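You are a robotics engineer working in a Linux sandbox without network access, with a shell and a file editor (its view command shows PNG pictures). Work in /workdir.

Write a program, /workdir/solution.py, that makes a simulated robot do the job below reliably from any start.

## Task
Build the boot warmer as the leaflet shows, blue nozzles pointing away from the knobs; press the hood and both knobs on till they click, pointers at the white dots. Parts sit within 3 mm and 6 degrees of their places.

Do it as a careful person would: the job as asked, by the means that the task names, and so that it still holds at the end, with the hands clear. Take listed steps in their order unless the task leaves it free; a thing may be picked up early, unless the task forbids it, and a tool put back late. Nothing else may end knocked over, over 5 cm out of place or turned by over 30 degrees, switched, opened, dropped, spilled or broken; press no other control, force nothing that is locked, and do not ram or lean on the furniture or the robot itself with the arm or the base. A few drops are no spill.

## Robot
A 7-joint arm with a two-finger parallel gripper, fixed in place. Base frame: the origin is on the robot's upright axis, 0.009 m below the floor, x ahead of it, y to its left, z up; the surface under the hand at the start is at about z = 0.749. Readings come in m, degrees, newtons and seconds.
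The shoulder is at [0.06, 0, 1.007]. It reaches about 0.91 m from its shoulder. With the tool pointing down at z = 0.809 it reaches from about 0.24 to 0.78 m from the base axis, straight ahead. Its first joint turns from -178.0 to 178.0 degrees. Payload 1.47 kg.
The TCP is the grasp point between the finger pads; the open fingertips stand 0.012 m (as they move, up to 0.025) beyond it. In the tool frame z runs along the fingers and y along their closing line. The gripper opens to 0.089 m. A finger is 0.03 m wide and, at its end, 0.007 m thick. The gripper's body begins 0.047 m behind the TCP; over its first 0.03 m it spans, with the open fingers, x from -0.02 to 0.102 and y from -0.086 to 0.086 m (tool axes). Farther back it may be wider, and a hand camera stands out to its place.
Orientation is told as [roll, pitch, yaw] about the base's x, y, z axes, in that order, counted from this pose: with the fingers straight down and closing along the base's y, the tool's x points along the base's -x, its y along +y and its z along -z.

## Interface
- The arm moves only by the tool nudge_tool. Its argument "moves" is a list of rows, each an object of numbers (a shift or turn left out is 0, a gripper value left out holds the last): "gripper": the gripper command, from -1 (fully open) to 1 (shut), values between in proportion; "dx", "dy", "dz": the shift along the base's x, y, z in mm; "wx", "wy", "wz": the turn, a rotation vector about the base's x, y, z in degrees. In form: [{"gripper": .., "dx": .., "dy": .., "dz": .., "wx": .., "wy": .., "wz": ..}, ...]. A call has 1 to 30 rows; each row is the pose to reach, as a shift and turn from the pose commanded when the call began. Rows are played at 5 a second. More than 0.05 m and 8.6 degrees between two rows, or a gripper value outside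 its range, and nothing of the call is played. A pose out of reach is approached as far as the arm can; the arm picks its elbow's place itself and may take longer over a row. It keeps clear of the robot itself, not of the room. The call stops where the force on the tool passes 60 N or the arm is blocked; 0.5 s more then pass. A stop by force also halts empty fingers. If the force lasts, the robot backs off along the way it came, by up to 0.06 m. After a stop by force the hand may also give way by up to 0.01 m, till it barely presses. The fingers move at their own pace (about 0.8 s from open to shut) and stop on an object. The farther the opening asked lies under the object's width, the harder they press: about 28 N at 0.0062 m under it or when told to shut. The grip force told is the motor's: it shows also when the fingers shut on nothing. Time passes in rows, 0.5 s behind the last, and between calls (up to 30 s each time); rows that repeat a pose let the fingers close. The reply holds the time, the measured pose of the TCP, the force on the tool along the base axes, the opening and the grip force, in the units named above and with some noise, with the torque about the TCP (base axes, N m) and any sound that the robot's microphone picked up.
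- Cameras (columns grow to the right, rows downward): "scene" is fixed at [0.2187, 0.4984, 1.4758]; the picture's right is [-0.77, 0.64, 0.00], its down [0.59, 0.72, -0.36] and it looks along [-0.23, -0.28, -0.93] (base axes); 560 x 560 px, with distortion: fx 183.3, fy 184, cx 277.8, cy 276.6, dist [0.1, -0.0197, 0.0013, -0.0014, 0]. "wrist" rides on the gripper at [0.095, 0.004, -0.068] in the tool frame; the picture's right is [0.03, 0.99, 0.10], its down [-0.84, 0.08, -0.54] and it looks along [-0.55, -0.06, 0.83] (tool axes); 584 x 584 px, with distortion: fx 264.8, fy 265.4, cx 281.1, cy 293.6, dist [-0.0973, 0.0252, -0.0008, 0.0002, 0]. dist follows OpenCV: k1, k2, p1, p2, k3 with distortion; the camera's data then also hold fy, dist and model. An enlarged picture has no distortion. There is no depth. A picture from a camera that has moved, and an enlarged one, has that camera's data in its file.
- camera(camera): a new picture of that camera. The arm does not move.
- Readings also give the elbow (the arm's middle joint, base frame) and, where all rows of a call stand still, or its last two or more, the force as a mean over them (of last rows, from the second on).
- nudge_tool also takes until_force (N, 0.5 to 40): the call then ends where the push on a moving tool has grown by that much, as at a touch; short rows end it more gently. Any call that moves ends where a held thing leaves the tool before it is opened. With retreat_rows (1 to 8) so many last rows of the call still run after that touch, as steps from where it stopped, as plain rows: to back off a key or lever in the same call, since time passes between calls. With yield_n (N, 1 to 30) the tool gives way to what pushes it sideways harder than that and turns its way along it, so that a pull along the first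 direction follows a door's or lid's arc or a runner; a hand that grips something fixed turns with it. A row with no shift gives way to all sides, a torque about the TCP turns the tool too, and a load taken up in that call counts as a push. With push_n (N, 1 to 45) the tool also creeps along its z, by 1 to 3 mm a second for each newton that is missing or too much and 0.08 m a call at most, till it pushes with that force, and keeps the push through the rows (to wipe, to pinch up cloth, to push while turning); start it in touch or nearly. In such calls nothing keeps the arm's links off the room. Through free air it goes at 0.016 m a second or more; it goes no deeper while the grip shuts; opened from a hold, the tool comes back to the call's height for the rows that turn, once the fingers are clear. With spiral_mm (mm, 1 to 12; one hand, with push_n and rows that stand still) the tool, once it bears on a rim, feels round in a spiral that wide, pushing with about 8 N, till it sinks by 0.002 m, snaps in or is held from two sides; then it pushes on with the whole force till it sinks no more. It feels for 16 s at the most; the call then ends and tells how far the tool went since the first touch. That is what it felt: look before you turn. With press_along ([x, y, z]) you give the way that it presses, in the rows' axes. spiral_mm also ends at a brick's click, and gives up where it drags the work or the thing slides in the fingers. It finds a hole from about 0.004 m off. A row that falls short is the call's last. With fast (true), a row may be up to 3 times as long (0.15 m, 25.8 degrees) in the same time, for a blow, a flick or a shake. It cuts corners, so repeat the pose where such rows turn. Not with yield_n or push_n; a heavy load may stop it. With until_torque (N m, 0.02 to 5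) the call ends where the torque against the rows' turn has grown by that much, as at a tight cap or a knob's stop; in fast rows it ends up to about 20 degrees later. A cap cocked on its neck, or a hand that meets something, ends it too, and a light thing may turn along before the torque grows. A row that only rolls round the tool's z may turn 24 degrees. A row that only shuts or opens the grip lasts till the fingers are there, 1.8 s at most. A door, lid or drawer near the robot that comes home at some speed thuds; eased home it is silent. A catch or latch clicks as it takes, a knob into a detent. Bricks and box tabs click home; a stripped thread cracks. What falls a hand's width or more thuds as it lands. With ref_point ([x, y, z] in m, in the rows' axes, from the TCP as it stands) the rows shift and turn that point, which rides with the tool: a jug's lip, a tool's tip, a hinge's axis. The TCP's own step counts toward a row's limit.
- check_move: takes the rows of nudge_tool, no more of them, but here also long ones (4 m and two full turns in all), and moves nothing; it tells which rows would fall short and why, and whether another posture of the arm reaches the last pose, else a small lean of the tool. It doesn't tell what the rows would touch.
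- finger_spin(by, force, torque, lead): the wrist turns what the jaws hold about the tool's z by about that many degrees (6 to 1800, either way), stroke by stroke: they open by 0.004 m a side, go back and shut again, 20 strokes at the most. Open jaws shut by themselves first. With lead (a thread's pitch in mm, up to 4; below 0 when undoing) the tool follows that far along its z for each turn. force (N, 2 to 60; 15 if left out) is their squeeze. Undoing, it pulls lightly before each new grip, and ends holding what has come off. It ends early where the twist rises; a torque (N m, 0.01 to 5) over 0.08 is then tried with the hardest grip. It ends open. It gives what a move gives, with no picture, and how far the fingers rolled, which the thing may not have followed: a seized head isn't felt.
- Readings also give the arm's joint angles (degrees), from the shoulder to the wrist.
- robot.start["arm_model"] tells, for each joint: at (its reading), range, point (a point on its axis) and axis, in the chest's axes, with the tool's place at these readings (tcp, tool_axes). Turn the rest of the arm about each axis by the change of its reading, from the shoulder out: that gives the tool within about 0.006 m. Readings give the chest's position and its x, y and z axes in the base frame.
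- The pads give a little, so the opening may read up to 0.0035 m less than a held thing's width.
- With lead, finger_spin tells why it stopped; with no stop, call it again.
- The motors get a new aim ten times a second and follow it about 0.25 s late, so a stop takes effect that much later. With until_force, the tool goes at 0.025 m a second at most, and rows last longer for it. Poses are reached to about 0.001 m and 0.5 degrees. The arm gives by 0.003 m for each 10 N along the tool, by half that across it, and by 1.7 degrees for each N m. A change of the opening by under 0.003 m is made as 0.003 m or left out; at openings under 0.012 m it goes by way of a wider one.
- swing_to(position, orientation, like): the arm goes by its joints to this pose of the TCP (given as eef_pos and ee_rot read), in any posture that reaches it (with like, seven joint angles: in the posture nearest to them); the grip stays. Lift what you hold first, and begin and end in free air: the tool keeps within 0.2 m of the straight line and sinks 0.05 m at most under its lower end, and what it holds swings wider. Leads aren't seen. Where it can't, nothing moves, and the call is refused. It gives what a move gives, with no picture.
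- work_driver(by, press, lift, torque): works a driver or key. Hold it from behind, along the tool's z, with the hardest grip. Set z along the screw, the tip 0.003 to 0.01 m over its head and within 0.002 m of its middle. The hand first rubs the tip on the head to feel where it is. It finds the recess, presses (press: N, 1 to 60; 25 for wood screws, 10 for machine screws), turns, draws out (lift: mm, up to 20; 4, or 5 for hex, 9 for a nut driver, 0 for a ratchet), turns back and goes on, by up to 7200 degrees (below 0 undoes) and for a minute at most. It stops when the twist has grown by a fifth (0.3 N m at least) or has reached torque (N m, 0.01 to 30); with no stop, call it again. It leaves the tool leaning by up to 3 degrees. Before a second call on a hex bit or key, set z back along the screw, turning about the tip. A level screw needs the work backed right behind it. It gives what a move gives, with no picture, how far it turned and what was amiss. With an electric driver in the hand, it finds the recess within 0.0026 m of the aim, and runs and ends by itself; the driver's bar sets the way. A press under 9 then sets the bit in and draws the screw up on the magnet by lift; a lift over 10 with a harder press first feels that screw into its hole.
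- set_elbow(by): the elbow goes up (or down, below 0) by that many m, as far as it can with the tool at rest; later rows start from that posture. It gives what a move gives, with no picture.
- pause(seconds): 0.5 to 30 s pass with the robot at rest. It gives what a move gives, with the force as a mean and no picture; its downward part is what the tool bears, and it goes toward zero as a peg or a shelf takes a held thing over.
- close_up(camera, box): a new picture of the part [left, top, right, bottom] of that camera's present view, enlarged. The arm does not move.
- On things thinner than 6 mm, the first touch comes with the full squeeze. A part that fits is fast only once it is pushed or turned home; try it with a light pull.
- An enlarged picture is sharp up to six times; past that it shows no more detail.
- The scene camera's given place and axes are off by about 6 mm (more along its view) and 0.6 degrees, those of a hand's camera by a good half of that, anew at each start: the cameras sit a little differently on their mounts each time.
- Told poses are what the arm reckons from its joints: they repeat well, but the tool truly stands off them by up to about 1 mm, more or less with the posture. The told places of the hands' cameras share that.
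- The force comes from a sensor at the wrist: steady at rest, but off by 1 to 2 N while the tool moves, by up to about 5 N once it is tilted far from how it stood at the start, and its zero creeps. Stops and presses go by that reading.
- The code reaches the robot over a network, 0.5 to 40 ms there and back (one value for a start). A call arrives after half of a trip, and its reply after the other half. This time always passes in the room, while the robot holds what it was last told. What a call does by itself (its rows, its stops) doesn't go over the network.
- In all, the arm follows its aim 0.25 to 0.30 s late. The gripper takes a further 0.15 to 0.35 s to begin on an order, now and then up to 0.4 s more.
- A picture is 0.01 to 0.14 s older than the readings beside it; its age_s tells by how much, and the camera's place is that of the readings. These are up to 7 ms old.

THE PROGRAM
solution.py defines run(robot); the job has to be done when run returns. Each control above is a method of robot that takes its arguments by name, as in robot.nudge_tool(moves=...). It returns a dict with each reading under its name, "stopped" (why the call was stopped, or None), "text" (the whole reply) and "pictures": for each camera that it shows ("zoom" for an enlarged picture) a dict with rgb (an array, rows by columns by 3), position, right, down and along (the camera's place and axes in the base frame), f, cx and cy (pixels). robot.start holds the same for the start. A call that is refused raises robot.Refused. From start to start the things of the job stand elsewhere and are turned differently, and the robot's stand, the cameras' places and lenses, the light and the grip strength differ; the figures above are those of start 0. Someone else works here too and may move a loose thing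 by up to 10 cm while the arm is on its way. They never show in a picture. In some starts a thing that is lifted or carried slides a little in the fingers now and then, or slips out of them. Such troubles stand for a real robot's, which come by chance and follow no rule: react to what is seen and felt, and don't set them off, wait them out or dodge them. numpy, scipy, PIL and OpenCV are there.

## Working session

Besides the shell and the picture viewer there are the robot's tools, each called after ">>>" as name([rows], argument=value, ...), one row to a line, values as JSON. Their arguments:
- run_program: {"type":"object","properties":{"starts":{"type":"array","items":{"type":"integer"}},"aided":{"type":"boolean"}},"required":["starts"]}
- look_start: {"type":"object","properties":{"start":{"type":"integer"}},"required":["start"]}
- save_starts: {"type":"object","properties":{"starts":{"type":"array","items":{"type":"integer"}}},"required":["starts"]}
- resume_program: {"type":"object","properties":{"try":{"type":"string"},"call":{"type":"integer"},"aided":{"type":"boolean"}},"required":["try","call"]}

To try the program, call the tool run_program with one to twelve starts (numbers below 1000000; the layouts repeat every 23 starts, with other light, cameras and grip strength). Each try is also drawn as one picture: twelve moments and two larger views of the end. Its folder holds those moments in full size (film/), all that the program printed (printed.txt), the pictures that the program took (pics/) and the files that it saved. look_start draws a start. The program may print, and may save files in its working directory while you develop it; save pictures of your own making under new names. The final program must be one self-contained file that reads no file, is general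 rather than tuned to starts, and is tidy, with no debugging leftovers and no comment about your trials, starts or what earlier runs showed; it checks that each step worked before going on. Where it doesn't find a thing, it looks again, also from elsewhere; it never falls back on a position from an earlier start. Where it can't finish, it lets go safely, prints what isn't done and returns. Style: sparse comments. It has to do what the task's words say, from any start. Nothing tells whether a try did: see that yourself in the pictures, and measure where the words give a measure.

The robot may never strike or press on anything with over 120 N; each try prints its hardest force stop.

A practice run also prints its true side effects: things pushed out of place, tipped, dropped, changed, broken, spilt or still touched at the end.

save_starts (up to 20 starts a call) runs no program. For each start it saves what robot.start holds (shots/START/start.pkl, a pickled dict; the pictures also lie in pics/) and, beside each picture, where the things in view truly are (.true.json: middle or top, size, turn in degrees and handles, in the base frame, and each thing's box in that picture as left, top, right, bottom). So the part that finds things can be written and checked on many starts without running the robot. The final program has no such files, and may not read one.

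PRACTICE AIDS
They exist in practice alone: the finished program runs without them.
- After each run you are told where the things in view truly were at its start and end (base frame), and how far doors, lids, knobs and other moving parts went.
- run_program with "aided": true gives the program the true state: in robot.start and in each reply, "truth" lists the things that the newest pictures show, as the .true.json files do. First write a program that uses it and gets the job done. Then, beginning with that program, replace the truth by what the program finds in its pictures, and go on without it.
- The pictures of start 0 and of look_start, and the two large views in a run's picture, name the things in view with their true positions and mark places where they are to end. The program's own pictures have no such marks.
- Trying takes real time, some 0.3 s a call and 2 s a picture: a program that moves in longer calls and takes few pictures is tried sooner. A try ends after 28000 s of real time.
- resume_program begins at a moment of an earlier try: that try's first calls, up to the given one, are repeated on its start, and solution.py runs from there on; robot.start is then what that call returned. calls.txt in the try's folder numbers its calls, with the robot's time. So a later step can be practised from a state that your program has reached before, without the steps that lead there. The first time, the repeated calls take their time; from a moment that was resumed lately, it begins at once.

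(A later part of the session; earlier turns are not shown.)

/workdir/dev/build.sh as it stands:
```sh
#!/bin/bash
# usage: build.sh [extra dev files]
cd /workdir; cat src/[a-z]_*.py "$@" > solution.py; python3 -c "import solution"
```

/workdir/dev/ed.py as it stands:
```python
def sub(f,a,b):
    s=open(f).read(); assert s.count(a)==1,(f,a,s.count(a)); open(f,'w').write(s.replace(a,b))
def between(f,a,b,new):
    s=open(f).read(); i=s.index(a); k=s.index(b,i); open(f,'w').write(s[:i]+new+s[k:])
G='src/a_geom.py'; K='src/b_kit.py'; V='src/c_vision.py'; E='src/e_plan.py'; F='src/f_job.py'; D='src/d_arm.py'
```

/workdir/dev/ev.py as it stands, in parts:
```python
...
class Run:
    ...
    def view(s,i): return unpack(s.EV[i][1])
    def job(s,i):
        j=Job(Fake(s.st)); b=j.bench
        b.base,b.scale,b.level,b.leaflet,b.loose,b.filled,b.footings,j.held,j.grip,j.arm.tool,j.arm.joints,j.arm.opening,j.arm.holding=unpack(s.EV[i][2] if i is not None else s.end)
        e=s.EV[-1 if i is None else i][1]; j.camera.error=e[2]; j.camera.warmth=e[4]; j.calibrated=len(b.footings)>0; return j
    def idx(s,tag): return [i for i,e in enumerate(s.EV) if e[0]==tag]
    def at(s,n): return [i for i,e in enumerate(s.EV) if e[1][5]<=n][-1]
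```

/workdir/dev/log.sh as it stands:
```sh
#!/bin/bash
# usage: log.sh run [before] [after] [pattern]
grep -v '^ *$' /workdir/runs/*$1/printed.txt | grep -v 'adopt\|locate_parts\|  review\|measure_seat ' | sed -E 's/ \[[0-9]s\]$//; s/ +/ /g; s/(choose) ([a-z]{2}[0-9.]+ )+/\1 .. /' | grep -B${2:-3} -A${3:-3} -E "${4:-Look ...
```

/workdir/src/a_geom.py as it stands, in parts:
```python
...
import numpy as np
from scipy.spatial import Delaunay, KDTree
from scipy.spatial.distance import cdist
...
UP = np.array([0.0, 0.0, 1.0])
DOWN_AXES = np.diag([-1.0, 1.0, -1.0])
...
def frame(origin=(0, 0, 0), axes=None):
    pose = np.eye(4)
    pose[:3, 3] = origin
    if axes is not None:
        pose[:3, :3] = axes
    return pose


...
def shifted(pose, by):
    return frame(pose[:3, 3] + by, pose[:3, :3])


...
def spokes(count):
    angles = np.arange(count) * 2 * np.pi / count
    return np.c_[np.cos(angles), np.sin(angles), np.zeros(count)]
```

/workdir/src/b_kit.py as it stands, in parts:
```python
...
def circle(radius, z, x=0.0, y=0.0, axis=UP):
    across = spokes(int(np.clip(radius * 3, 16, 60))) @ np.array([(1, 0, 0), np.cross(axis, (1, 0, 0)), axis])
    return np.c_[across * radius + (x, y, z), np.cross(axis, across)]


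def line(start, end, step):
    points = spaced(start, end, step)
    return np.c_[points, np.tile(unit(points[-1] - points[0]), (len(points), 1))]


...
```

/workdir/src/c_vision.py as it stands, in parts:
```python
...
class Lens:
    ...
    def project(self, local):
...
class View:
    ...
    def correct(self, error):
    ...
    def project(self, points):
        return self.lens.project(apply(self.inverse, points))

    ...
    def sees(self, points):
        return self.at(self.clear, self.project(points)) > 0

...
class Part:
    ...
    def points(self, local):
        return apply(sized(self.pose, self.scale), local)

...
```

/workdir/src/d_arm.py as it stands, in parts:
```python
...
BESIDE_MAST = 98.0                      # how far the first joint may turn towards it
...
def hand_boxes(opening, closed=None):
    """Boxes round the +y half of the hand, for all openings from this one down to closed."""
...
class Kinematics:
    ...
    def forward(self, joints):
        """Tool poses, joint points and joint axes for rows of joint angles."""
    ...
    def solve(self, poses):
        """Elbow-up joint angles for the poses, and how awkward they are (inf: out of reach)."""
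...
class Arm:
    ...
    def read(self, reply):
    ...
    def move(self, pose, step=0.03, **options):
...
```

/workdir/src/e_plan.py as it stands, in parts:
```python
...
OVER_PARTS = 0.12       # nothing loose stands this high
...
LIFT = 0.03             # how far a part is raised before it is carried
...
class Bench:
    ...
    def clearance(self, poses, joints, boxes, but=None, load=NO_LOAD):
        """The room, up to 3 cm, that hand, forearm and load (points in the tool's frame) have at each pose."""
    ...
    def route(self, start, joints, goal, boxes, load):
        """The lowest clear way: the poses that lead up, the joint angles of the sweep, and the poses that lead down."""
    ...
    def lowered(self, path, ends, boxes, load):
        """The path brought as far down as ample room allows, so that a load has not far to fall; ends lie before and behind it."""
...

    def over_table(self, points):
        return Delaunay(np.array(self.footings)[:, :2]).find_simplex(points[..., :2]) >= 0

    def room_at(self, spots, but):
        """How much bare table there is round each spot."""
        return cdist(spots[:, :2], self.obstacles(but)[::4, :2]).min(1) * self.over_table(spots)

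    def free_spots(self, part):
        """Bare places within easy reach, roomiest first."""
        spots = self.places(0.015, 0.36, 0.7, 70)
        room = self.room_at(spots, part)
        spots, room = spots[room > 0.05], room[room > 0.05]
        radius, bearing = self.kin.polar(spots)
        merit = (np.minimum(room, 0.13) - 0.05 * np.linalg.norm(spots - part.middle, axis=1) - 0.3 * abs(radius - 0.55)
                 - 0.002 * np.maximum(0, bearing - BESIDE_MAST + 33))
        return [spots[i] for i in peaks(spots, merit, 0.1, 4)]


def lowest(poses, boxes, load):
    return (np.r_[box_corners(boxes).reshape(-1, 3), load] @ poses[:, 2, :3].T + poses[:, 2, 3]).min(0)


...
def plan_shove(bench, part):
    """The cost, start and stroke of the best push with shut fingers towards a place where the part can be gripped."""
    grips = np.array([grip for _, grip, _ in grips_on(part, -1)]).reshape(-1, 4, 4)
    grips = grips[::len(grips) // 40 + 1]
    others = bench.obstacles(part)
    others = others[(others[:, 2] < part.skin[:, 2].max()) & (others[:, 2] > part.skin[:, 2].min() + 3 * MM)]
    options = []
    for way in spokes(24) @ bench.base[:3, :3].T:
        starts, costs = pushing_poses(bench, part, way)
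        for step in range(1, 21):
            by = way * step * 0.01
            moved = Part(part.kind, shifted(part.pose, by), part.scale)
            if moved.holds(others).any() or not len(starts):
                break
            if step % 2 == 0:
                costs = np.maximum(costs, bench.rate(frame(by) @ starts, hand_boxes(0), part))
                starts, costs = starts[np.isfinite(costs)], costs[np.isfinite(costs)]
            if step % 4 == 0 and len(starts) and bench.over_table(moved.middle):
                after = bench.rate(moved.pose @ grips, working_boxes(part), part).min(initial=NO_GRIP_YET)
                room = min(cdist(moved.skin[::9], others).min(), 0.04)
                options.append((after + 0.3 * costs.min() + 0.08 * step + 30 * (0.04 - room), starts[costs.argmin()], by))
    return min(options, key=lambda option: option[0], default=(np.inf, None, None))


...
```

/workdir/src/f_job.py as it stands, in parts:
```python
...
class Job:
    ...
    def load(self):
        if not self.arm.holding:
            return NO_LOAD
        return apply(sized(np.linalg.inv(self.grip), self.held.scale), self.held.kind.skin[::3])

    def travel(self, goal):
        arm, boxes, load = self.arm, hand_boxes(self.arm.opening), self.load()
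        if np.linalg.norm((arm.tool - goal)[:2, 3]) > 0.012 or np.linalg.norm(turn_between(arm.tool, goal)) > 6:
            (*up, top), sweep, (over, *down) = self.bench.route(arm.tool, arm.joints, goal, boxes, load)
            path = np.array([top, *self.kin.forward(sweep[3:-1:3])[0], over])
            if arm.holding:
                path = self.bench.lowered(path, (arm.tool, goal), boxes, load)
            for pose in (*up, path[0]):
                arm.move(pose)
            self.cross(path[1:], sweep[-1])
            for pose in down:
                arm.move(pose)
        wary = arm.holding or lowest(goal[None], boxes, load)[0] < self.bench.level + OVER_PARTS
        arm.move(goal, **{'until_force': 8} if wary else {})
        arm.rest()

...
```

>>> run_program(starts=[90,91,92,93,94,95], aided=true)

```text
start 90: the program ran to its end; ended at 859 s after 601 calls; force stops 0; side effects: none; picture: runs/026_start90/film.png
truly, at the start (base frame, m): blower base middle [0.425, 0.449, 0.785], turned -26.0 degrees; air pipe middle [0.273, 0.668, 0.795], turned -61.0 degrees; air pipe middle [0.074, 0.528, 0.795], turned -11.0 degrees; air pipe middle [0.645, 0.248, 0.795], turned 88.0 degrees; air pipe middle [0.138, 0.638, 0.795], turned -121.0 degrees; air pipe middle [0.699, 0.2, 0.795], turned 2.0 degrees; air pipe middle [0.756, 0.285, 0.795], turned 68.0 degrees; glove nozzle middle [0.156, 0.526, 0.788], turned -9.0 degrees; boot nozzle middle [0.158, 0.776, 0.784], turned 75.0 degrees; glove nozzle middle [0.571, 0.211, 0.788], turned -118.0 degrees; boot nozzle middle [0.43, 0.276, 0.784], turned -55.0 degrees; air filter middle [0.306, 0.349, 0.765], turned -53.0 degrees; scent cartridge middle [0.229, 0.375, 0.766], turned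 -36.0 degrees; filter hood middle [0.216, 0.564, 0.768], turned -144.0 degrees; timer knob middle [0.518, 0.158, 0.756], turned 106.0 degrees; heat knob middle [0.338, 0.278, 0.756], turned 58.0 degrees
truly, at the end (base frame, m): blower base middle [0.425, 0.449, 0.785], turned -26.0 degrees; air pipe middle [0.477, 0.473, 0.853], turned 79.0 degrees; air pipe middle [0.346, 0.536, 0.931], turned -23.0 degrees; air pipe middle [0.543, 0.441, 0.931], turned 167.0 degrees; air pipe middle [0.346, 0.536, 0.853], turned -114.0 degrees; air pipe middle [0.412, 0.505, 0.853], turned 6.0 degrees; air pipe middle [0.543, 0.441, 0.853], turned 147.0 degrees; glove nozzle middle [0.412, 0.504, 0.924], turned 85.0 degrees; boot nozzle middle [0.548, 0.451, 0.999], turned -27.0 degrees; glove nozzle middle [0.477, 0.473, 0.924], turned -99.0 degrees; boot nozzle middle [0.351, 0.547, 0.999], turned -26.0 degrees; scent cartridge middle [0.38, 0.423, 0.824], turned -61.0 degrees; filter hood middle [0.308, 0.457, 0.826], turned -36.0 degrees; timer knob middle [0.451, 0.388, 0.815], turned -27.0 degrees; heat knob middle [0.512, 0.359, 0.815], turned -27.0 degrees
                                                                                                                                                                                                                                                                                                                                                                                                                                                                                                                                                                                                                                                                                                                                                                                                                                                                                                                                                                                                                                                                                                                                                                                                                                                                     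                                                                                                                                                                                                                                                                                                                                                                                                                                                                                                                                                                                                                                                                                                                                                                                                                                                                                                                                                                                                                                                                                                                                                                                                                            
END filled 15 calls 601 t 859 cpu 116 | worst [0.97 0.76 1.  ]  | filter hood is not where it was

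start 91: the program ran to its end; ended at 796 s after 547 calls; force stops 0; side effects: none; picture: runs/026_start91/film.png
truly, at the start (base frame, m): blower base middle [0.42, 0.388, 0.776], turned -29.0 degrees; air pipe middle [0.437, 0.139, 0.786], turned -123.0 degrees; air pipe middle [0.509, 0.517, 0.786], turned -66.0 degrees; air pipe middle [0.026, 0.654, 0.786], turned -64.0 degrees; air pipe middle [0.215, 0.338, 0.786], turned 23.0 degrees; air pipe middle [0.222, 0.435, 0.786], turned 71.0 degrees; air pipe middle [0.794, 0.146, 0.786], turned -171.0 degrees; glove nozzle middle [0.559, 0.06, 0.78], turned 27.0 degrees; boot nozzle middle [0.153, 0.647, 0.776], turned 106.0 degrees; glove nozzle middle [0.615, 0.305, 0.78], turned -30.0 degrees; boot nozzle middle [0.252, 0.601, 0.776], turned 38.0 degrees; air filter middle [0.383, 0.24, 0.758], turned -156.0 degrees; scent cartridge middle [0.351, 0.169, 0.759], turned 25.0 degrees; filter hood middle [0.407, 0.62, 0.761], turned 153.0 degrees; timer knob middle [0.499, 0.059, 0.749], turned 41.0 degrees; heat knob middle [0.575, 0.233, 0.749], turned -18.0 degrees
truly, at the end (base frame, m): blower base middle [0.42, 0.388, 0.776], turned -29.0 degrees; air pipe middle [0.53, 0.374, 0.915], turned -18.0 degrees; air pipe middle [0.471, 0.408, 0.841], turned 69.0 degrees; air pipe middle [0.411, 0.442, 0.841], turned -92.0 degrees; air pipe middle [0.351, 0.475, 0.915], turned -6.0 degrees; air pipe middle [0.35, 0.475, 0.841], turned 57.0 degrees; air pipe middle [0.53, 0.374, 0.841], turned -108.0 degrees; glove nozzle middle [0.411, 0.442, 0.909], turned 118.0 degrees; boot nozzle middle [0.536, 0.384, 0.979], turned -29.0 degrees; glove nozzle middle [0.471, 0.409, 0.909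], turned -44.0 degrees; boot nozzle middle [0.357, 0.485, 0.979], turned -31.0 degrees; scent cartridge middle [0.376, 0.366, 0.814], turned -5.0 degrees; filter hood middle [0.31, 0.403, 0.816], turned 139.0 degrees; timer knob middle [0.441, 0.329, 0.805], turned -30.0 degrees; heat knob middle [0.497, 0.298, 0.805], turned -30.0 degrees
                                                                                                                                                                                                                                                                                                                                                                                                                                                                                                                                                                                                                                                                                                                                                                                                                                                                                                                                                                                                                                                                                                                                                                                                                                                                                                                                                                                                                                                                                                                                                                                                                                                                                                                                                                                                                                                                                                                                                                                                                                                                                                                                         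                                                                                                                                                                                                                                                                                                                                                                                        
END filled 15 calls 547 t 796 cpu 95 | worst [1.94 0.75 2.  ]  |

start 92: the program ran to its end; ended at 805 s after 545 calls; force stops 0; side effects: none; picture: runs/026_start92/film.png
truly, at the start (base frame, m): blower base middle [0.301, 0.466, 0.786], turned -38.0 degrees; air pipe middle [-0.046, 0.474, 0.796], turned 134.0 degrees; air pipe middle [0.006, 0.636, 0.796], turned -84.0 degrees; air pipe middle [0.017, 0.501, 0.796], turned -49.0 degrees; air pipe middle [0.532, 0.376, 0.796], turned -24.0 degrees; air pipe middle [0.439, 0.584, 0.796], turned -30.0 degrees; air pipe middle [0.44, 0.207, 0.796], turned 118.0 degrees; glove nozzle middle [-0.026, 0.729, 0.79], turned 0.0 degrees; boot nozzle middle [0.551, 0.454, 0.786], turned 34.0 degrees; glove nozzle middle [0.159, 0.63, 0.79], turned -46.0 degrees; boot nozzle middle [0.549, 0.203, 0.786], turned -116.0 degrees; air filter middle [0.203, 0.363, 0.767], turned -1.0 degrees; scent cartridge middle [0.196, 0.296, 0.768], turned 86.0 degrees; filter hood middle [0.334, 0.251, 0.77], turned -168.0 degrees; timer knob middle [0.452, 0.133, 0.758], turned 141.0 degrees; heat knob middle [0.295, 0.204, 0.758], turned 57.0 degrees
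truly, at the end (base frame, m): blower base middle [0.301, 0.466, 0.786], turned -38.0 degrees; air pipe middle [0.244, 0.566, 0.928], turned 111.0 degrees; air pipe middle [0.3, 0.522, 0.852], turned -123.0 degrees; air pipe middle [0.411, 0.434, 0.852], turned -103.0 degrees; air pipe middle [0.355, 0.478, 0.852], turned 13.0 degrees; air pipe middle [0.245, 0.566, 0.852], turned -8.0 degrees; air pipe middle [0.41, 0.435, 0.928], turned -161.0 degrees; glove nozzle middle [0.3, 0.522, 0.922], turned -23.0 degrees; boot nozzle middle [0.251, 0.575, 0.994], turned -38.0 degrees; glove nozzle middle [0.356, 0.478, 0.922], turned 80.0 degrees; boot nozzle middle [0.418, 0.443, 0.994], turned -39.0 degrees; air filter middle [0.193, 0.499, 0.824], turned -40.0 degrees; scent cartridge middle [0.253, 0.451, 0.825], turned 48.0 degrees; filter hood middle [0.192, 0.499, 0.827], turned -116.0 degrees; timer knob middle [0.313, 0.403, 0.816], turned -38.0 degrees; heat knob middle [0.364, 0.362, 0.816], turned -38.0 degrees
                                                                                                                                                                                                                                                                                                                                                                                                                                                                                                                                                                                                                                                                                                                                                                                                                                                                                                                                                                                                                                                                                                                                                                                                                                                                                                                                                                                                                   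                                                                                                                                                                                                                                                                                                                                                                                                                                                                                                                                                                                                                                                                                                                                                                                                                                                                                                                                                                                                                                                                                                              
END filled 15 calls 545 t 805 cpu 98 | worst [2.03 0.56 1.  ]  |

start 93: the program ran to its end; ended at 870 s after 566 calls; force stops 0; side effects: none; picture: runs/026_start93/film.png
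truly, at the start (base frame, m): blower base middle [0.469, 0.354, 0.781], turned -60.0 degrees; air pipe middle [0.29, 0.306, 0.791], turned 123.0 degrees; air pipe middle [0.426, 0.617, 0.791], turned 128.0 degrees; air pipe middle [0.807, 0.072, 0.791], turned -166.0 degrees; air pipe middle [0.583, 0.021, 0.791], turned -137.0 degrees; air pipe middle [0.269, 0.489, 0.791], turned -114.0 degrees; air pipe middle [0.669, 0.144, 0.791], turned 89.0 degrees; glove nozzle middle [0.686, 0.034, 0.784], turned 61.0 degrees; boot nozzle middle [0.268, 0.599, 0.78], turned 79.0 degrees; glove nozzle middle [0.245, 0.387, 0.784], turned 36.0 degrees; boot nozzle middle [0.782, 0.0, 0.78], turned 138.0 degrees; air filter middle [0.348, 0.124, 0.76], turned -162.0 degrees; scent cartridge middle [0.144, 0.408, 0.761], turned -7.0 degrees; filter hood middle [0.316, 0.239, 0.763], turned -67.0 degrees; timer knob middle [0.599, 0.155, 0.75], turned 104.0 degrees; heat knob middle [0.505, -0.074, 0.75], turned -158.0 degrees
truly, at the end (base frame, m): blower base middle [0.469, 0.354, 0.781], turned -60.0 degrees; air pipe middle [0.565, 0.28, 0.931], turned 80.0 degrees; air pipe middle [0.489, 0.41, 0.851], turned -144.0 degrees; air pipe middle [0.451, 0.474, 0.851], turned 149.0 degrees; air pipe middle [0.451, 0.475, 0.931], turned -50.0 degrees; air pipe middle [0.564, 0.279, 0.851], turned -84.0 degrees; air pipe middle [0.527, 0.345, 0.851], turned 134.0 degrees; glove nozzle middle [0.489, 0.41, 0.925], turned -119.0 degrees; boot nozzle middle [0.461, 0.481, 1.001], turned -58.0 degrees; glove nozzle middle [0.527, 0.345, 0.925], turned -173.0 degrees; boot nozzle middle [0.576, 0.286, 1.001], turned -61.0 degrees; air filter middle [0.372, 0.429, 0.82], turned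 -42.0 degrees; scent cartridge middle [0.415, 0.358, 0.821], turned -36.0 degrees; filter hood middle [0.373, 0.429, 0.824], turned 68.0 degrees; timer knob middle [0.456, 0.287, 0.812], turned -60.0 degrees; heat knob middle [0.491, 0.227, 0.812], turned -58.0 degrees
                                                                                                                                                                                                                                                                                                                                                                                                                                                                                                                                                                                                                                                                                                                                                                                                                                                                                                                                                                                                                                                                                                                                                                                                                                                                                                                                                                                                                                                                                                                                                                                                                                                                                                                                                                                                                                                                                                                                                                                                                                                                                                                                                                                                                 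                                                                                                                                                                                                                                                                                                               
END filled 15 calls 566 t 870 cpu 102 | worst [1.61 0.89 2.  ]  |

start 94: the program ran to its end; ended at 828 s after 585 calls; force stops 0; side effects: none; picture: runs/026_start94/film.png
truly, at the start (base frame, m): blower base middle [0.531, 0.152, 0.773], turned -87.0 degrees; air pipe middle [0.553, 0.398, 0.782], turned 42.0 degrees; air pipe middle [0.645, -0.202, 0.782], turned 120.0 degrees; air pipe middle [0.739, -0.079, 0.782], turned -154.0 degrees; air pipe middle [0.674, 0.383, 0.782], turned -14.0 degrees; air pipe middle [0.575, -0.242, 0.782], turned -134.0 degrees; air pipe middle [0.402, 0.44, 0.782], turned 13.0 degrees; glove nozzle middle [0.375, 0.353, 0.777], turned -31.0 degrees; boot nozzle middle [0.531, 0.564, 0.773], turned -135.0 degrees; glove nozzle middle [0.583, -0.091, 0.777], turned -27.0 degrees; boot nozzle middle [0.432, -0.098, 0.773], turned 56.0 degrees; air filter middle [0.406, 0.547, 0.755], turned -90.0 degrees; scent cartridge middle [0.319, 0.168, 0.756], turned 99.0 degrees; filter hood middle [0.35, 0.285, 0.758], turned -2.0 degrees; timer knob middle [0.423, -0.174, 0.746], turned 176.0 degrees; heat knob middle [0.353, 0.001, 0.746], turned 46.0 degrees
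truly, at the end (base frame, m): blower base middle [0.531, 0.152, 0.773], turned -87.0 degrees; air pipe middle [0.574, 0.121, 0.837], turned -25.0 degrees; air pipe middle [0.578, 0.052, 0.837], turned 49.0 degrees; air pipe middle [0.569, 0.189, 0.837], turned 120.0 degrees; air pipe middle [0.565, 0.257, 0.837], turned -56.0 degrees; air pipe middle [0.565, 0.257, 0.91], turned 140.0 degrees; air pipe middle [0.578, 0.052, 0.91], turned -58.0 degrees; glove nozzle middle [0.574, 0.121, 0.904], turned -55.0 degrees; boot nozzle middle [0.576, 0.258, 0.974], turned -86.0 degrees; glove nozzle middle [0.569, 0.189, 0.904], turned -9.0 degrees; boot nozzle middle [0.589, 0.053, 0.974], turned -87.0 degrees; air filter middle [0.484, 0.252, 0.809], turned -176.0 degrees; scent cartridge middle [0.488, 0.177, 0.811], turned 12.0 degrees; filter hood middle [0.484, 0.252, 0.812], turned 1.0 degrees; timer knob middle [0.492, 0.103, 0.801], turned -86.0 degrees; heat knob middle [0.496, 0.04, 0.801], turned -87.0 degrees
                                                                                                                                                                                                                                                                                                                                                                                                                                                                                                                                                                                                                                                                                                                                                                                                                                                                                                                                                                                                                                                                                                                                                                                                                                                                                                                                                                                                                     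                                                                                                                                                                                                                                                                                                                                                                                                                                                                                                                                                                                                                                                                                                                                                                                                                                                                                                                                                                                                                                                                                                            
END filled 15 calls 585 t 828 cpu 90 | worst [1.85 1.49 1.  ]  |

start 95: the program ran to its end; ended at 1079 s after 744 calls; force stops 0; side effects: wr boot1 on the floor; picture: runs/026_start95/film.png
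truly, at the start (base frame, m): blower base middle [0.329, 0.524, 0.784], turned -40.0 degrees; air pipe middle [0.61, 0.32, 0.794], turned -79.0 degrees; air pipe middle [0.597, 0.464, 0.794], turned 170.0 degrees; air pipe middle [0.021, 0.611, 0.794], turned -2.0 degrees; air pipe middle [0.422, 0.678, 0.794], turned -93.0 degrees; air pipe middle [0.162, 0.682, 0.794], turned -112.0 degrees; air pipe middle [0.602, 0.241, 0.794], turned -81.0 degrees; glove nozzle middle [-0.031, 0.711, 0.787], turned -168.0 degrees; boot nozzle middle [0.089, 0.816, 0.783], turned 143.0 degrees; glove nozzle middle [0.485, 0.252, 0.787], turned 166.0 degrees; boot nozzle middle [0.017, 0.496, 0.783], turned 145.0 degrees; air filter middle [0.144, 0.451, 0.764], turned 36.0 degrees; scent cartridge middle [0.215, 0.396, 0.765], turned -113.0 degrees; filter hood middle [0.263, 0.332, 0.767], turned -31.0 degrees; timer knob middle [0.498, 0.394, 0.754], turned 179.0 degrees; heat knob middle [0.348, 0.333, 0.754], turned -82.0 degrees
truly, at the end (base frame, m): blower base middle [0.329, 0.524, 0.784], turned -40.0 degrees; air pipe middle [0.443, 0.488, 0.852], turned 17.0 degrees; air pipe middle [0.328, 0.581, 0.852], turned 145.0 degrees; air pipe middle [0.272, 0.628, 0.931], turned -57.0 degrees; air pipe middle [0.272, 0.628, 0.852], turned -117.0 degrees; air pipe middle [0.385, 0.535, 0.852], turned -136.0 degrees; air pipe middle [0.442, 0.489, 0.931], turned 15.0 degrees; glove nozzle middle [0.329, 0.581, 0.925], turned 137.0 degrees; boot nozzle middle [0.279, 0.637, 1.0], turned -39.0 degrees; glove nozzle middle [0.386, 0.535, 0.925], turned 37.0 degrees; scent cartridge middle [0.278, 0.508, 0.824], turned -153.0 degrees; filter hood middle [0.216, 0.56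, 0.826], turned -40.0 degrees; timer knob middle [0.34, 0.458, 0.814], turned -41.0 degrees; heat knob middle [0.392, 0.415, 0.814], turned -38.0 degrees
                                                                                                                                                                                                                                                                                                                                                                                                                                                                                                                                                                                                                                                                                                                                                                                                                                                                                                                                                                                                                                                                                                                                                                                                                                                                                                                                                                                                                                                                                                                                                                                                                                                                                                                                                                                                                                                                                                                                                                                                                                                                                                                                                                                                
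END filled 14 calls 744 t 1079 cpu 210 | worst [220.98   1.2    2.  ] boot nozzle [220.98  -0.3    1.  ] | part slipped out of fingers; found no boot nozzle that can be t; found no boot nozzle that can be t; found no boot nozzle that can be t; found no boot nozzle that can be t; found no boot nozzle that can be t; found no boot nozzle that can be t; found no boot nozzle that can be t
```

```bash
cd /workdir; dev/log.sh 026_start95 6 0 'slipped' | head -8; cat > /tmp/a.py <<'E'
exec(open('/workdir/dev/ev.py').read())
r=Run('026_start95'); n0=[n for n,_,_,rep in r.LOG if 'left the tool' in rep['text']][0]
for n,name,o,rep in r.LOG:
    if n0-7<n<n0+2: print(n,name[:5],'t%.1f'%rep['time_s'],np.array(rep['eef_pos'])*1e3,rep['ee_rot'],np.round(rep['joint angles']),rep['opening'],(rep['stopped'] or '')[:20],rep.get('heard'))
j=r.job(r.at(n0)); b=j.bench; P=np.array([rep['eef_pos'] for n,_,_,rep in r.LOG if n0-4<n<=n0])
X,Y=np.meshgrid(np.arange(-.35,.85,.002),np.arange(1.1,0,-.002)); W=np.stack([X,Y,X*0+b.level],-1); im=np.zeros(X.shape+(3,),np.uint8)
for i in (6,5,4,3,2,1,0):
    v=r.view(i); v.correct(j.camera.error); m=v.sees(W); im[m]=cv2.remap(v.rgb,v.project(W).astype(np.float32),None,1)[m]
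f=lambda p:(int((p[0]+.35)*500),int((1.1-p[1])*500))
for p in P: cv2.circle(im,f(p),4,(255,0,0),-1)
cv2.polylines(im,[cv2.convexHull(np.array([f(p) for p in b.footings]))],True,(0,255,0))
cv2.imwrite('v/a.png',im[...,::-1])
E
python3 /tmp/a.py; cat dev/drops.py | head -30
```

```text
 measure_grip #468 [-0.46 0.1 0.2 -0.63 0.16 -0.13] m0.90
 insert #470 True foot [-0. 0.18 0.28] click False q[ 61. 32. 17. 73. -13. 68. 28.]
 measure_seated #473 boot nozzle [0.23 0.94 0.81] tilt 0.2 m0.92
 next_part #473 == boot nozzle r0.51 b94 tilt -10 t707
 inspect #478 [ 0.28 -0.35 0.38 0.18 0. 0.35] m0.93
 #484 t726 {} p[ 78.3 527.6 871.7] F[0. 0.5 0.4] o0.0 heard: thud, thud | stopped in row 4: the held thing left the tool
Looking again: the part slipped out of the fingers.
--
479 nudge t717.9 [ 31.3 516.4 836.4] [0.0, 10.0, 55.2] [  86.   24.    5.  107.    4.   58. -147.] 0.0513  None
480 nudge t720.8 [ 25.  508.5 777.6] [-0.1, 10.1, 55.6] [  88.   29.    4.  110.    5.   50. -147.] 0.0513  None
481 nudge t722.5 [ 25.2 508.6 777.7] [0.2, 10.3, 55.8] [  88.   29.    4.  110.    5.   50. -148.] 0.0397  None
482 nudge t723.8 [ 24.6 508.8 808.6] [0.2, 10.3, 55.8] [  87.   25.    5.  110.    5.   53. -147.] 0.0397  None
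483 nudge t725.0 [ 24.8 507.9 823.8] [0.2, 10.3, 55.8] [  87.   24.    6.  109.    5.   56. -147.] 0.0397  None
484 nudge t726.5 [ 78.3 527.6 871.7] [-1.8, 7.8, 29.4] [  87.   21.   -2.  105.    7.   60. -128.] 0.0 stopped in row 4: th thud, thud
485 nudge t728.0 [ 78.6 527.5 871.7] [-1.8, 7.8, 29.4] [  87.   21.   -2.  105.    7.   60. -128.] 0.0513  None
exec(open('/workdir/dev/ev.py').read())
for d in sorted(x for a in sys.argv[1:] for x in glob.glob(f'/workdir/runs/{a}*')):
    R=Run(d.split('/')[-1]); prev=None; tg=0
    for n,nm,o,r in R.LOG:
        if prev is not None:
            if r['gripper_force']>10 and prev['gripper_force']<10: tg=r['time_s']; pg=np.array(r['eef_pos']); ng=n
            nat='left the tool' in r['text']
            forced=prev['gripper_force']>10 and prev['opening']>.012 and r['opening']>prev['opening']+.005 and R.EV[min(R.at(n)+1,len(R.EV)-1)][0]=='views_from'
            if nat or forced:
                i=R.at(n)+1; j=R.job(i); k=j.held.kind; B=j.bench
                tool=frame(r['eef_pos'],Rotation.from_euler('xyz',r['ee_rot'],degrees=True).as_matrix()@DOWN_AXES); p=Part(k,tool@np.linalg.inv(j.grip),B.scale)
                known=[q.middle for q in B.parts() if q.kind is k]
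                c=[x for e in R.EV[i:i+7] for x in (e[3] or []) if x['name']==k.name and all(np.linalg.norm(x['centre']-m)>.02 for m in known)]
                loc=apply(np.linalg.inv(sized(B.base,B.scale)),p.middle); over=(abs(loc[:2])<(165,100)).all()
                print(d[-11:],'N' if nat else 'F',k.name[:7],'dt%.0f'%(r['time_s']-tg),'h%.0f'%((p.skin[:,2].min()-B.level)*1e3),'moved%.0f'%(np.linalg.norm((r['eef_pos']-pg)[:2])*1e3),'BASE'*int(over),'->',
                      'd%.0f z%.0f'%(np.linalg.norm((c[-1]['centre']-p.middle)[:2])*1e3,(c[-1]['centre'][2]-B.level)*1e3) if c else 'none')
        prev=r
```

View /workdir/v/a.png

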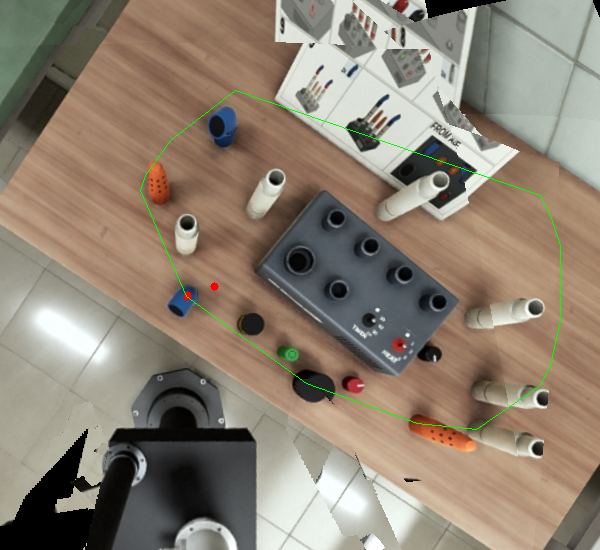

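```bash
cd /workdir && for d in runs/0[12]*; do [ -f $d/ev.pkl ] && [ -f $d/pics/000_wrist.json ] && echo -n "$(basename $d) "; done > /tmp/runs.txt; python3 dev/drops.py $(cat /tmp/runs.txt) 2>&1 | awk '{printf "%s | ", $0; if (NR%2==0) print ""}' | sed 's/_start/:/g'; echo; wc -w /tmp/runs.txt
```

```text
Traceback (most recent call last): |   File "/workdir/dev/drops.py", line 10, in <module> | 
  File "<string>", line 22, in job | IndexError: list index out of range | 

49 /tmp/runs.txt
```

```bash
cd /workdir && sed -i 's/i=R.at(n)+1; j=R.job(i)/i=min(R.at(n)+1,len(R.EV)-1); j=R.job(i)/' dev/drops.py; python3 dev/drops.py $(cat /tmp/runs.txt) 2>&1 | grep -v 'F boot no.*BASE -> none' | sed 's/_start/:/g' | awk '{printf "%s | ", $0; if (NR%2==0) print ""}'
```

```text
010:46 N heat kn dt5 h161 moved67  -> none | 014:46 N boot no dt6 h224 moved204  -> none | 
015:58 N boot no dt6 h212 moved269  -> d34 z22 | 015:58 N boot no dt5 h160 moved1  -> d119 z17 | 
015:61 N air pip dt7 h190 moved224  -> d208 z20 | 015:61 N air pip dt3 h158 moved1  -> d113 z20 | 
015:61 N glove n dt4 h227 moved18  -> d148 z17 | 015:62 N filter  dt2 h59 moved1  -> d135 z20 | 
015:62 N filter  dt2 h65 moved1  -> d136 z20 | 015:62 N air pip dt3 h120 moved0  -> d90 z18 | 
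015:62 N air pip dt2 h61 moved0  -> d1 z45 | 016:63 N air fil dt2 h61 moved0  -> d3 z18 | 
016:63 F scent c dt10 h79 moved235 BASE -> d1 z90 | 016:63 F heat kn dt9 h91 moved226 BASE -> d1 z69 | 
016:63 F glove n dt7 h162 moved207  -> d73 z17 | 016:63 F air pip dt3 h120 moved1  -> d265 z-721 | 
016:64 F air pip dt11 h82 moved380 BASE -> d2 z108 | 016:64 F air pip dt6 h195 moved149 BASE -> d68 z20 | 
016:64 F air pip dt8 h106 moved330 BASE -> d1 z108 | 016:65 F scent c dt6 h131 moved121  -> d122 z13 | 
016:65 F air pip dt10 h81 moved183 BASE -> d1 z107 | 016:65 F air pip dt7 h186 moved120  -> d87 z20 | 
016:65 F glove n dt7 h191 moved157 BASE -> d54 z17 | 016:65 F air pip dt7 h263 moved280 BASE -> d155 z20 | 
016:65 F boot no dt5 h184 moved95  -> d126 z20 | 016:65 F boot no dt7 h93 moved19  -> d214 z20 | 
016:65 F boot no dt12 h236 moved233 BASE -> d12 z253 | 016:66 F heat kn dt12 h71 moved189 BASE -> d2 z67 | 
016:66 F timer k dt6 h95 moved192 BASE -> d53 z65 | 016:66 F timer k dt2 h104 moved0 BASE -> d4 z65 | 
016:66 F timer k dt11 h121 moved227  -> d64 z15 | 016:66 F air pip dt4 h120 moved45  -> d65 z19 | 
016:66 N air pip dt2 h56 moved0  -> d5 z19 | 017:67 N air pip dt5 h39 moved132  -> d27 z50 | 
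019:78 N glove n dt49 h399 moved676  -> d358 z-676 | 020:78 F glove n dt5 h18 moved1  -> d4 z43 | 
020:78 N boot no dt7 h29 moved223  -> d82 z20 | 020:78 F boot no dt39 h10 moved647  -> d91 z20 | 
022:82 F air fil dt20 h-0 moved307  -> none | 022:83 F air pip dt62 h18 moved834  -> d29 z44 | 
022:85 N air pip dt4 h166 moved91 BASE -> d84 z18 | 022:86 N glove n dt0 h30 moved0  -> d109 z18 | 
022:86 N glove n dt6 h28 moved83  -> d15 z18 | 022:86 F glove n dt8 h28 moved83  -> d15 z18 | 
022:86 N boot no dt6 h261 moved20  -> d291 z19 | 022:86 N boot no dt3 h111 moved1  -> d69 z20 | 
022:89 N glove n dt5 h167 moved145 BASE -> d111 z16 | 026:95 N boot no dt4 h93 moved56  -> d283 z-721 | 
```

```bash
cd /workdir && cat > /tmp/e.py <<'E'
exec(open('dev/ed.py').read())
sub(G,'import Delaunay, KDTree','import ConvexHull, KDTree')
between(E,'    def over_table(self','    def room_at(','''    def from_edge(self, points):
        """How far, at least, the points lie within the table's edge."""
        sides = ConvexHull(np.array(self.footings)[:, :2]).equations
        return -(points[..., :2] @ sides[:, :2].T + sides[:, 2]).max(-1)

    def inland(self, start, goal, boxes, load):
        """Where a load is best raised: on a clear, level line from start, far from the table's edge and near its goal."""
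        shifts = spokes(20)[:, None] * np.arange(0.02, 0.27, 0.02)[:, None]
        poses = np.array([shifted(start, by) for by in np.vstack(shifts)])
        joints, strain = self.kin.solve(poses)
        clear = (strain < 1) & (self.clearance(poses, joints, boxes, load=load) > 0.016)
        poses = np.r_[start[None], poses[np.logical_and.accumulate(clear.reshape(len(shifts), -1), 1).ravel()]]
        ends = poses[:, :3, 3]
        way = cdist(ends[:, :2], [start[:2, 3], goal[:2, 3]]) @ (0.15, 0.1)
        return poses[np.argmax(np.minimum(self.from_edge(ends), 0.18) - way)]

''')
sub(E,'.min(1) * self.over_table(spots)','.min(1) * (self.from_edge(spots) > -0.02)')
sub(E,'bench.over_table(moved.middle)','bench.from_edge(moved.middle) > 0')
sub(E,'''                 - 0.002 * np.maximum(0, bearing - BESIDE_MAST + 33))''','''                 - 0.002 * np.maximum(0, bearing - BESIDE_MAST + 33) + 0.4 * np.minimum(self.from_edge(spots), 0.08))''')
sub(F,'''        if np.linalg.norm((arm.tool - goal)[:2, 3]) > 0.012 or''','''        now, then = lowest(np.array([arm.tool, goal]), boxes, load) - self.bench.level
        if arm.holding and now < 2 * LIFT < then:
            arm.move(self.bench.inland(arm.tool, goal, boxes, load), 0.02)
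        if np.linalg.norm((arm.tool - goal)[:2, 3]) > 0.012 or''')
sub(F,'''        wary = arm.holding or lowest(goal[None], boxes, load)[0] < self.bench.level + OVER_PARTS
        arm.move(goal, **{'until_force': 8} if wary else {})''','''        arm.move(goal, **{'until_force': 8} if arm.holding or then < OVER_PARTS else {})''')
E
python3 /tmp/e.py; cat > /tmp/a.py <<'E'
exec(open('/workdir/dev/ev.py').read())
def pose(rep): return frame(rep['eef_pos'], Rotation.from_euler('xyz', rep['ee_rot'], degrees=True).as_matrix() @ DOWN_AXES)
ims=[]
for name in ('026_start95','026_start93'):
    r=Run(name); j=r.job(None); b=j.bench
    X,Y=np.meshgrid(np.arange(-.2,1.,.002),np.arange(.95,-.15,-.002)); W=np.stack([X,Y,X*0+b.level],-1); im=np.zeros(X.shape+(3,),np.uint8)
    for i in (6,5,4,3,2,1,0):
        v=r.view(i); v.correct(j.camera.error); m=v.sees(W); im[m]=cv2.remap(v.rgb,v.project(W).astype(np.float32),None,1)[m]
    f=lambda p:(int((p[0]+.2)*500),int((.95-p[1])*500)); t=time.time()
    for i in r.idx('inspect'):
        if r.EV[i+1][0]!='place': continue
        j=r.job(i+1); b=j.bench; goal=j.arm.tool; n0=r.EV[i][1][5]
        s=shifted(pose([rep for n,_,_,rep in r.LOG if n>n0 and rep['gripper_force']>10][0]),LIFT*UP); bx=hand_boxes(j.arm.opening); ld=j.load()
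        m=b.inland(s,goal,bx,ld); cv2.line(im,f(s[:3,3]),f(m[:3,3]),(0,255,0),2)
        (*up,top),sweep,(over,*down)=b.route(m,j.kin.solve(m)[0][0],goal,bx,ld)
        for p in b.lowered(np.array([top,*j.kin.forward(sweep[3:-1:3])[0],over]),(m,goal),bx,ld): cv2.circle(im,f(p[:3,3]),1,(255,255,0),-1)
    print(time.time()-t); ims.append(im)
cv2.imwrite('v/a.png',np.hstack(ims)[...,::-1])
E
python3 /tmp/a.py
```

```text
6.198291540145874
9.218977212905884
```

View /workdir/v/a.png

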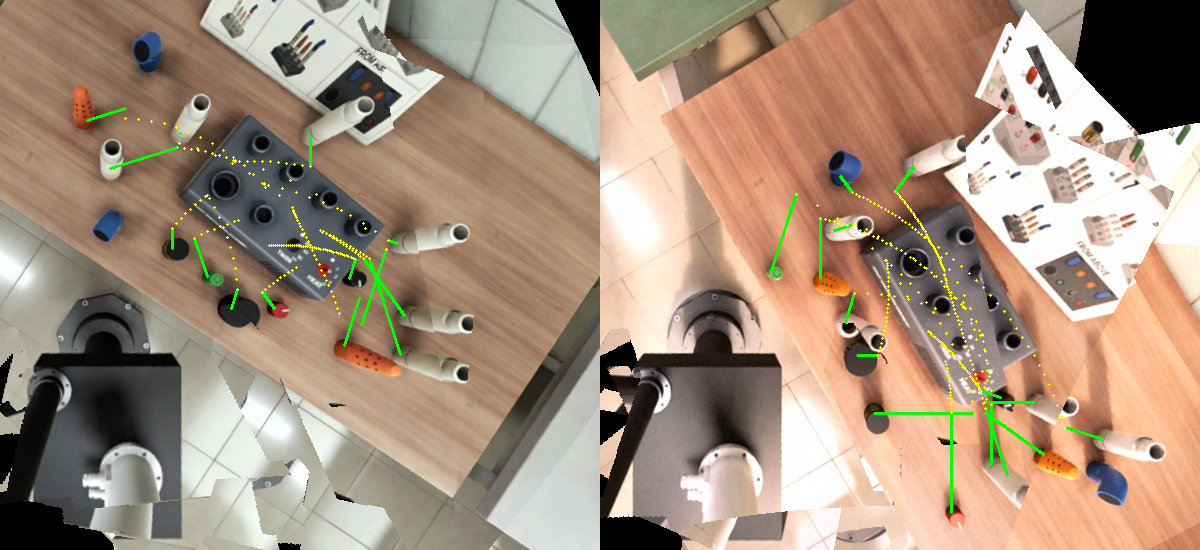

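```bash
cd /workdir && dev/build.sh dev/dbg.py; rm -rf dev/src_bak; cp -r src dev/src_bak
```

```text
(no output)
```

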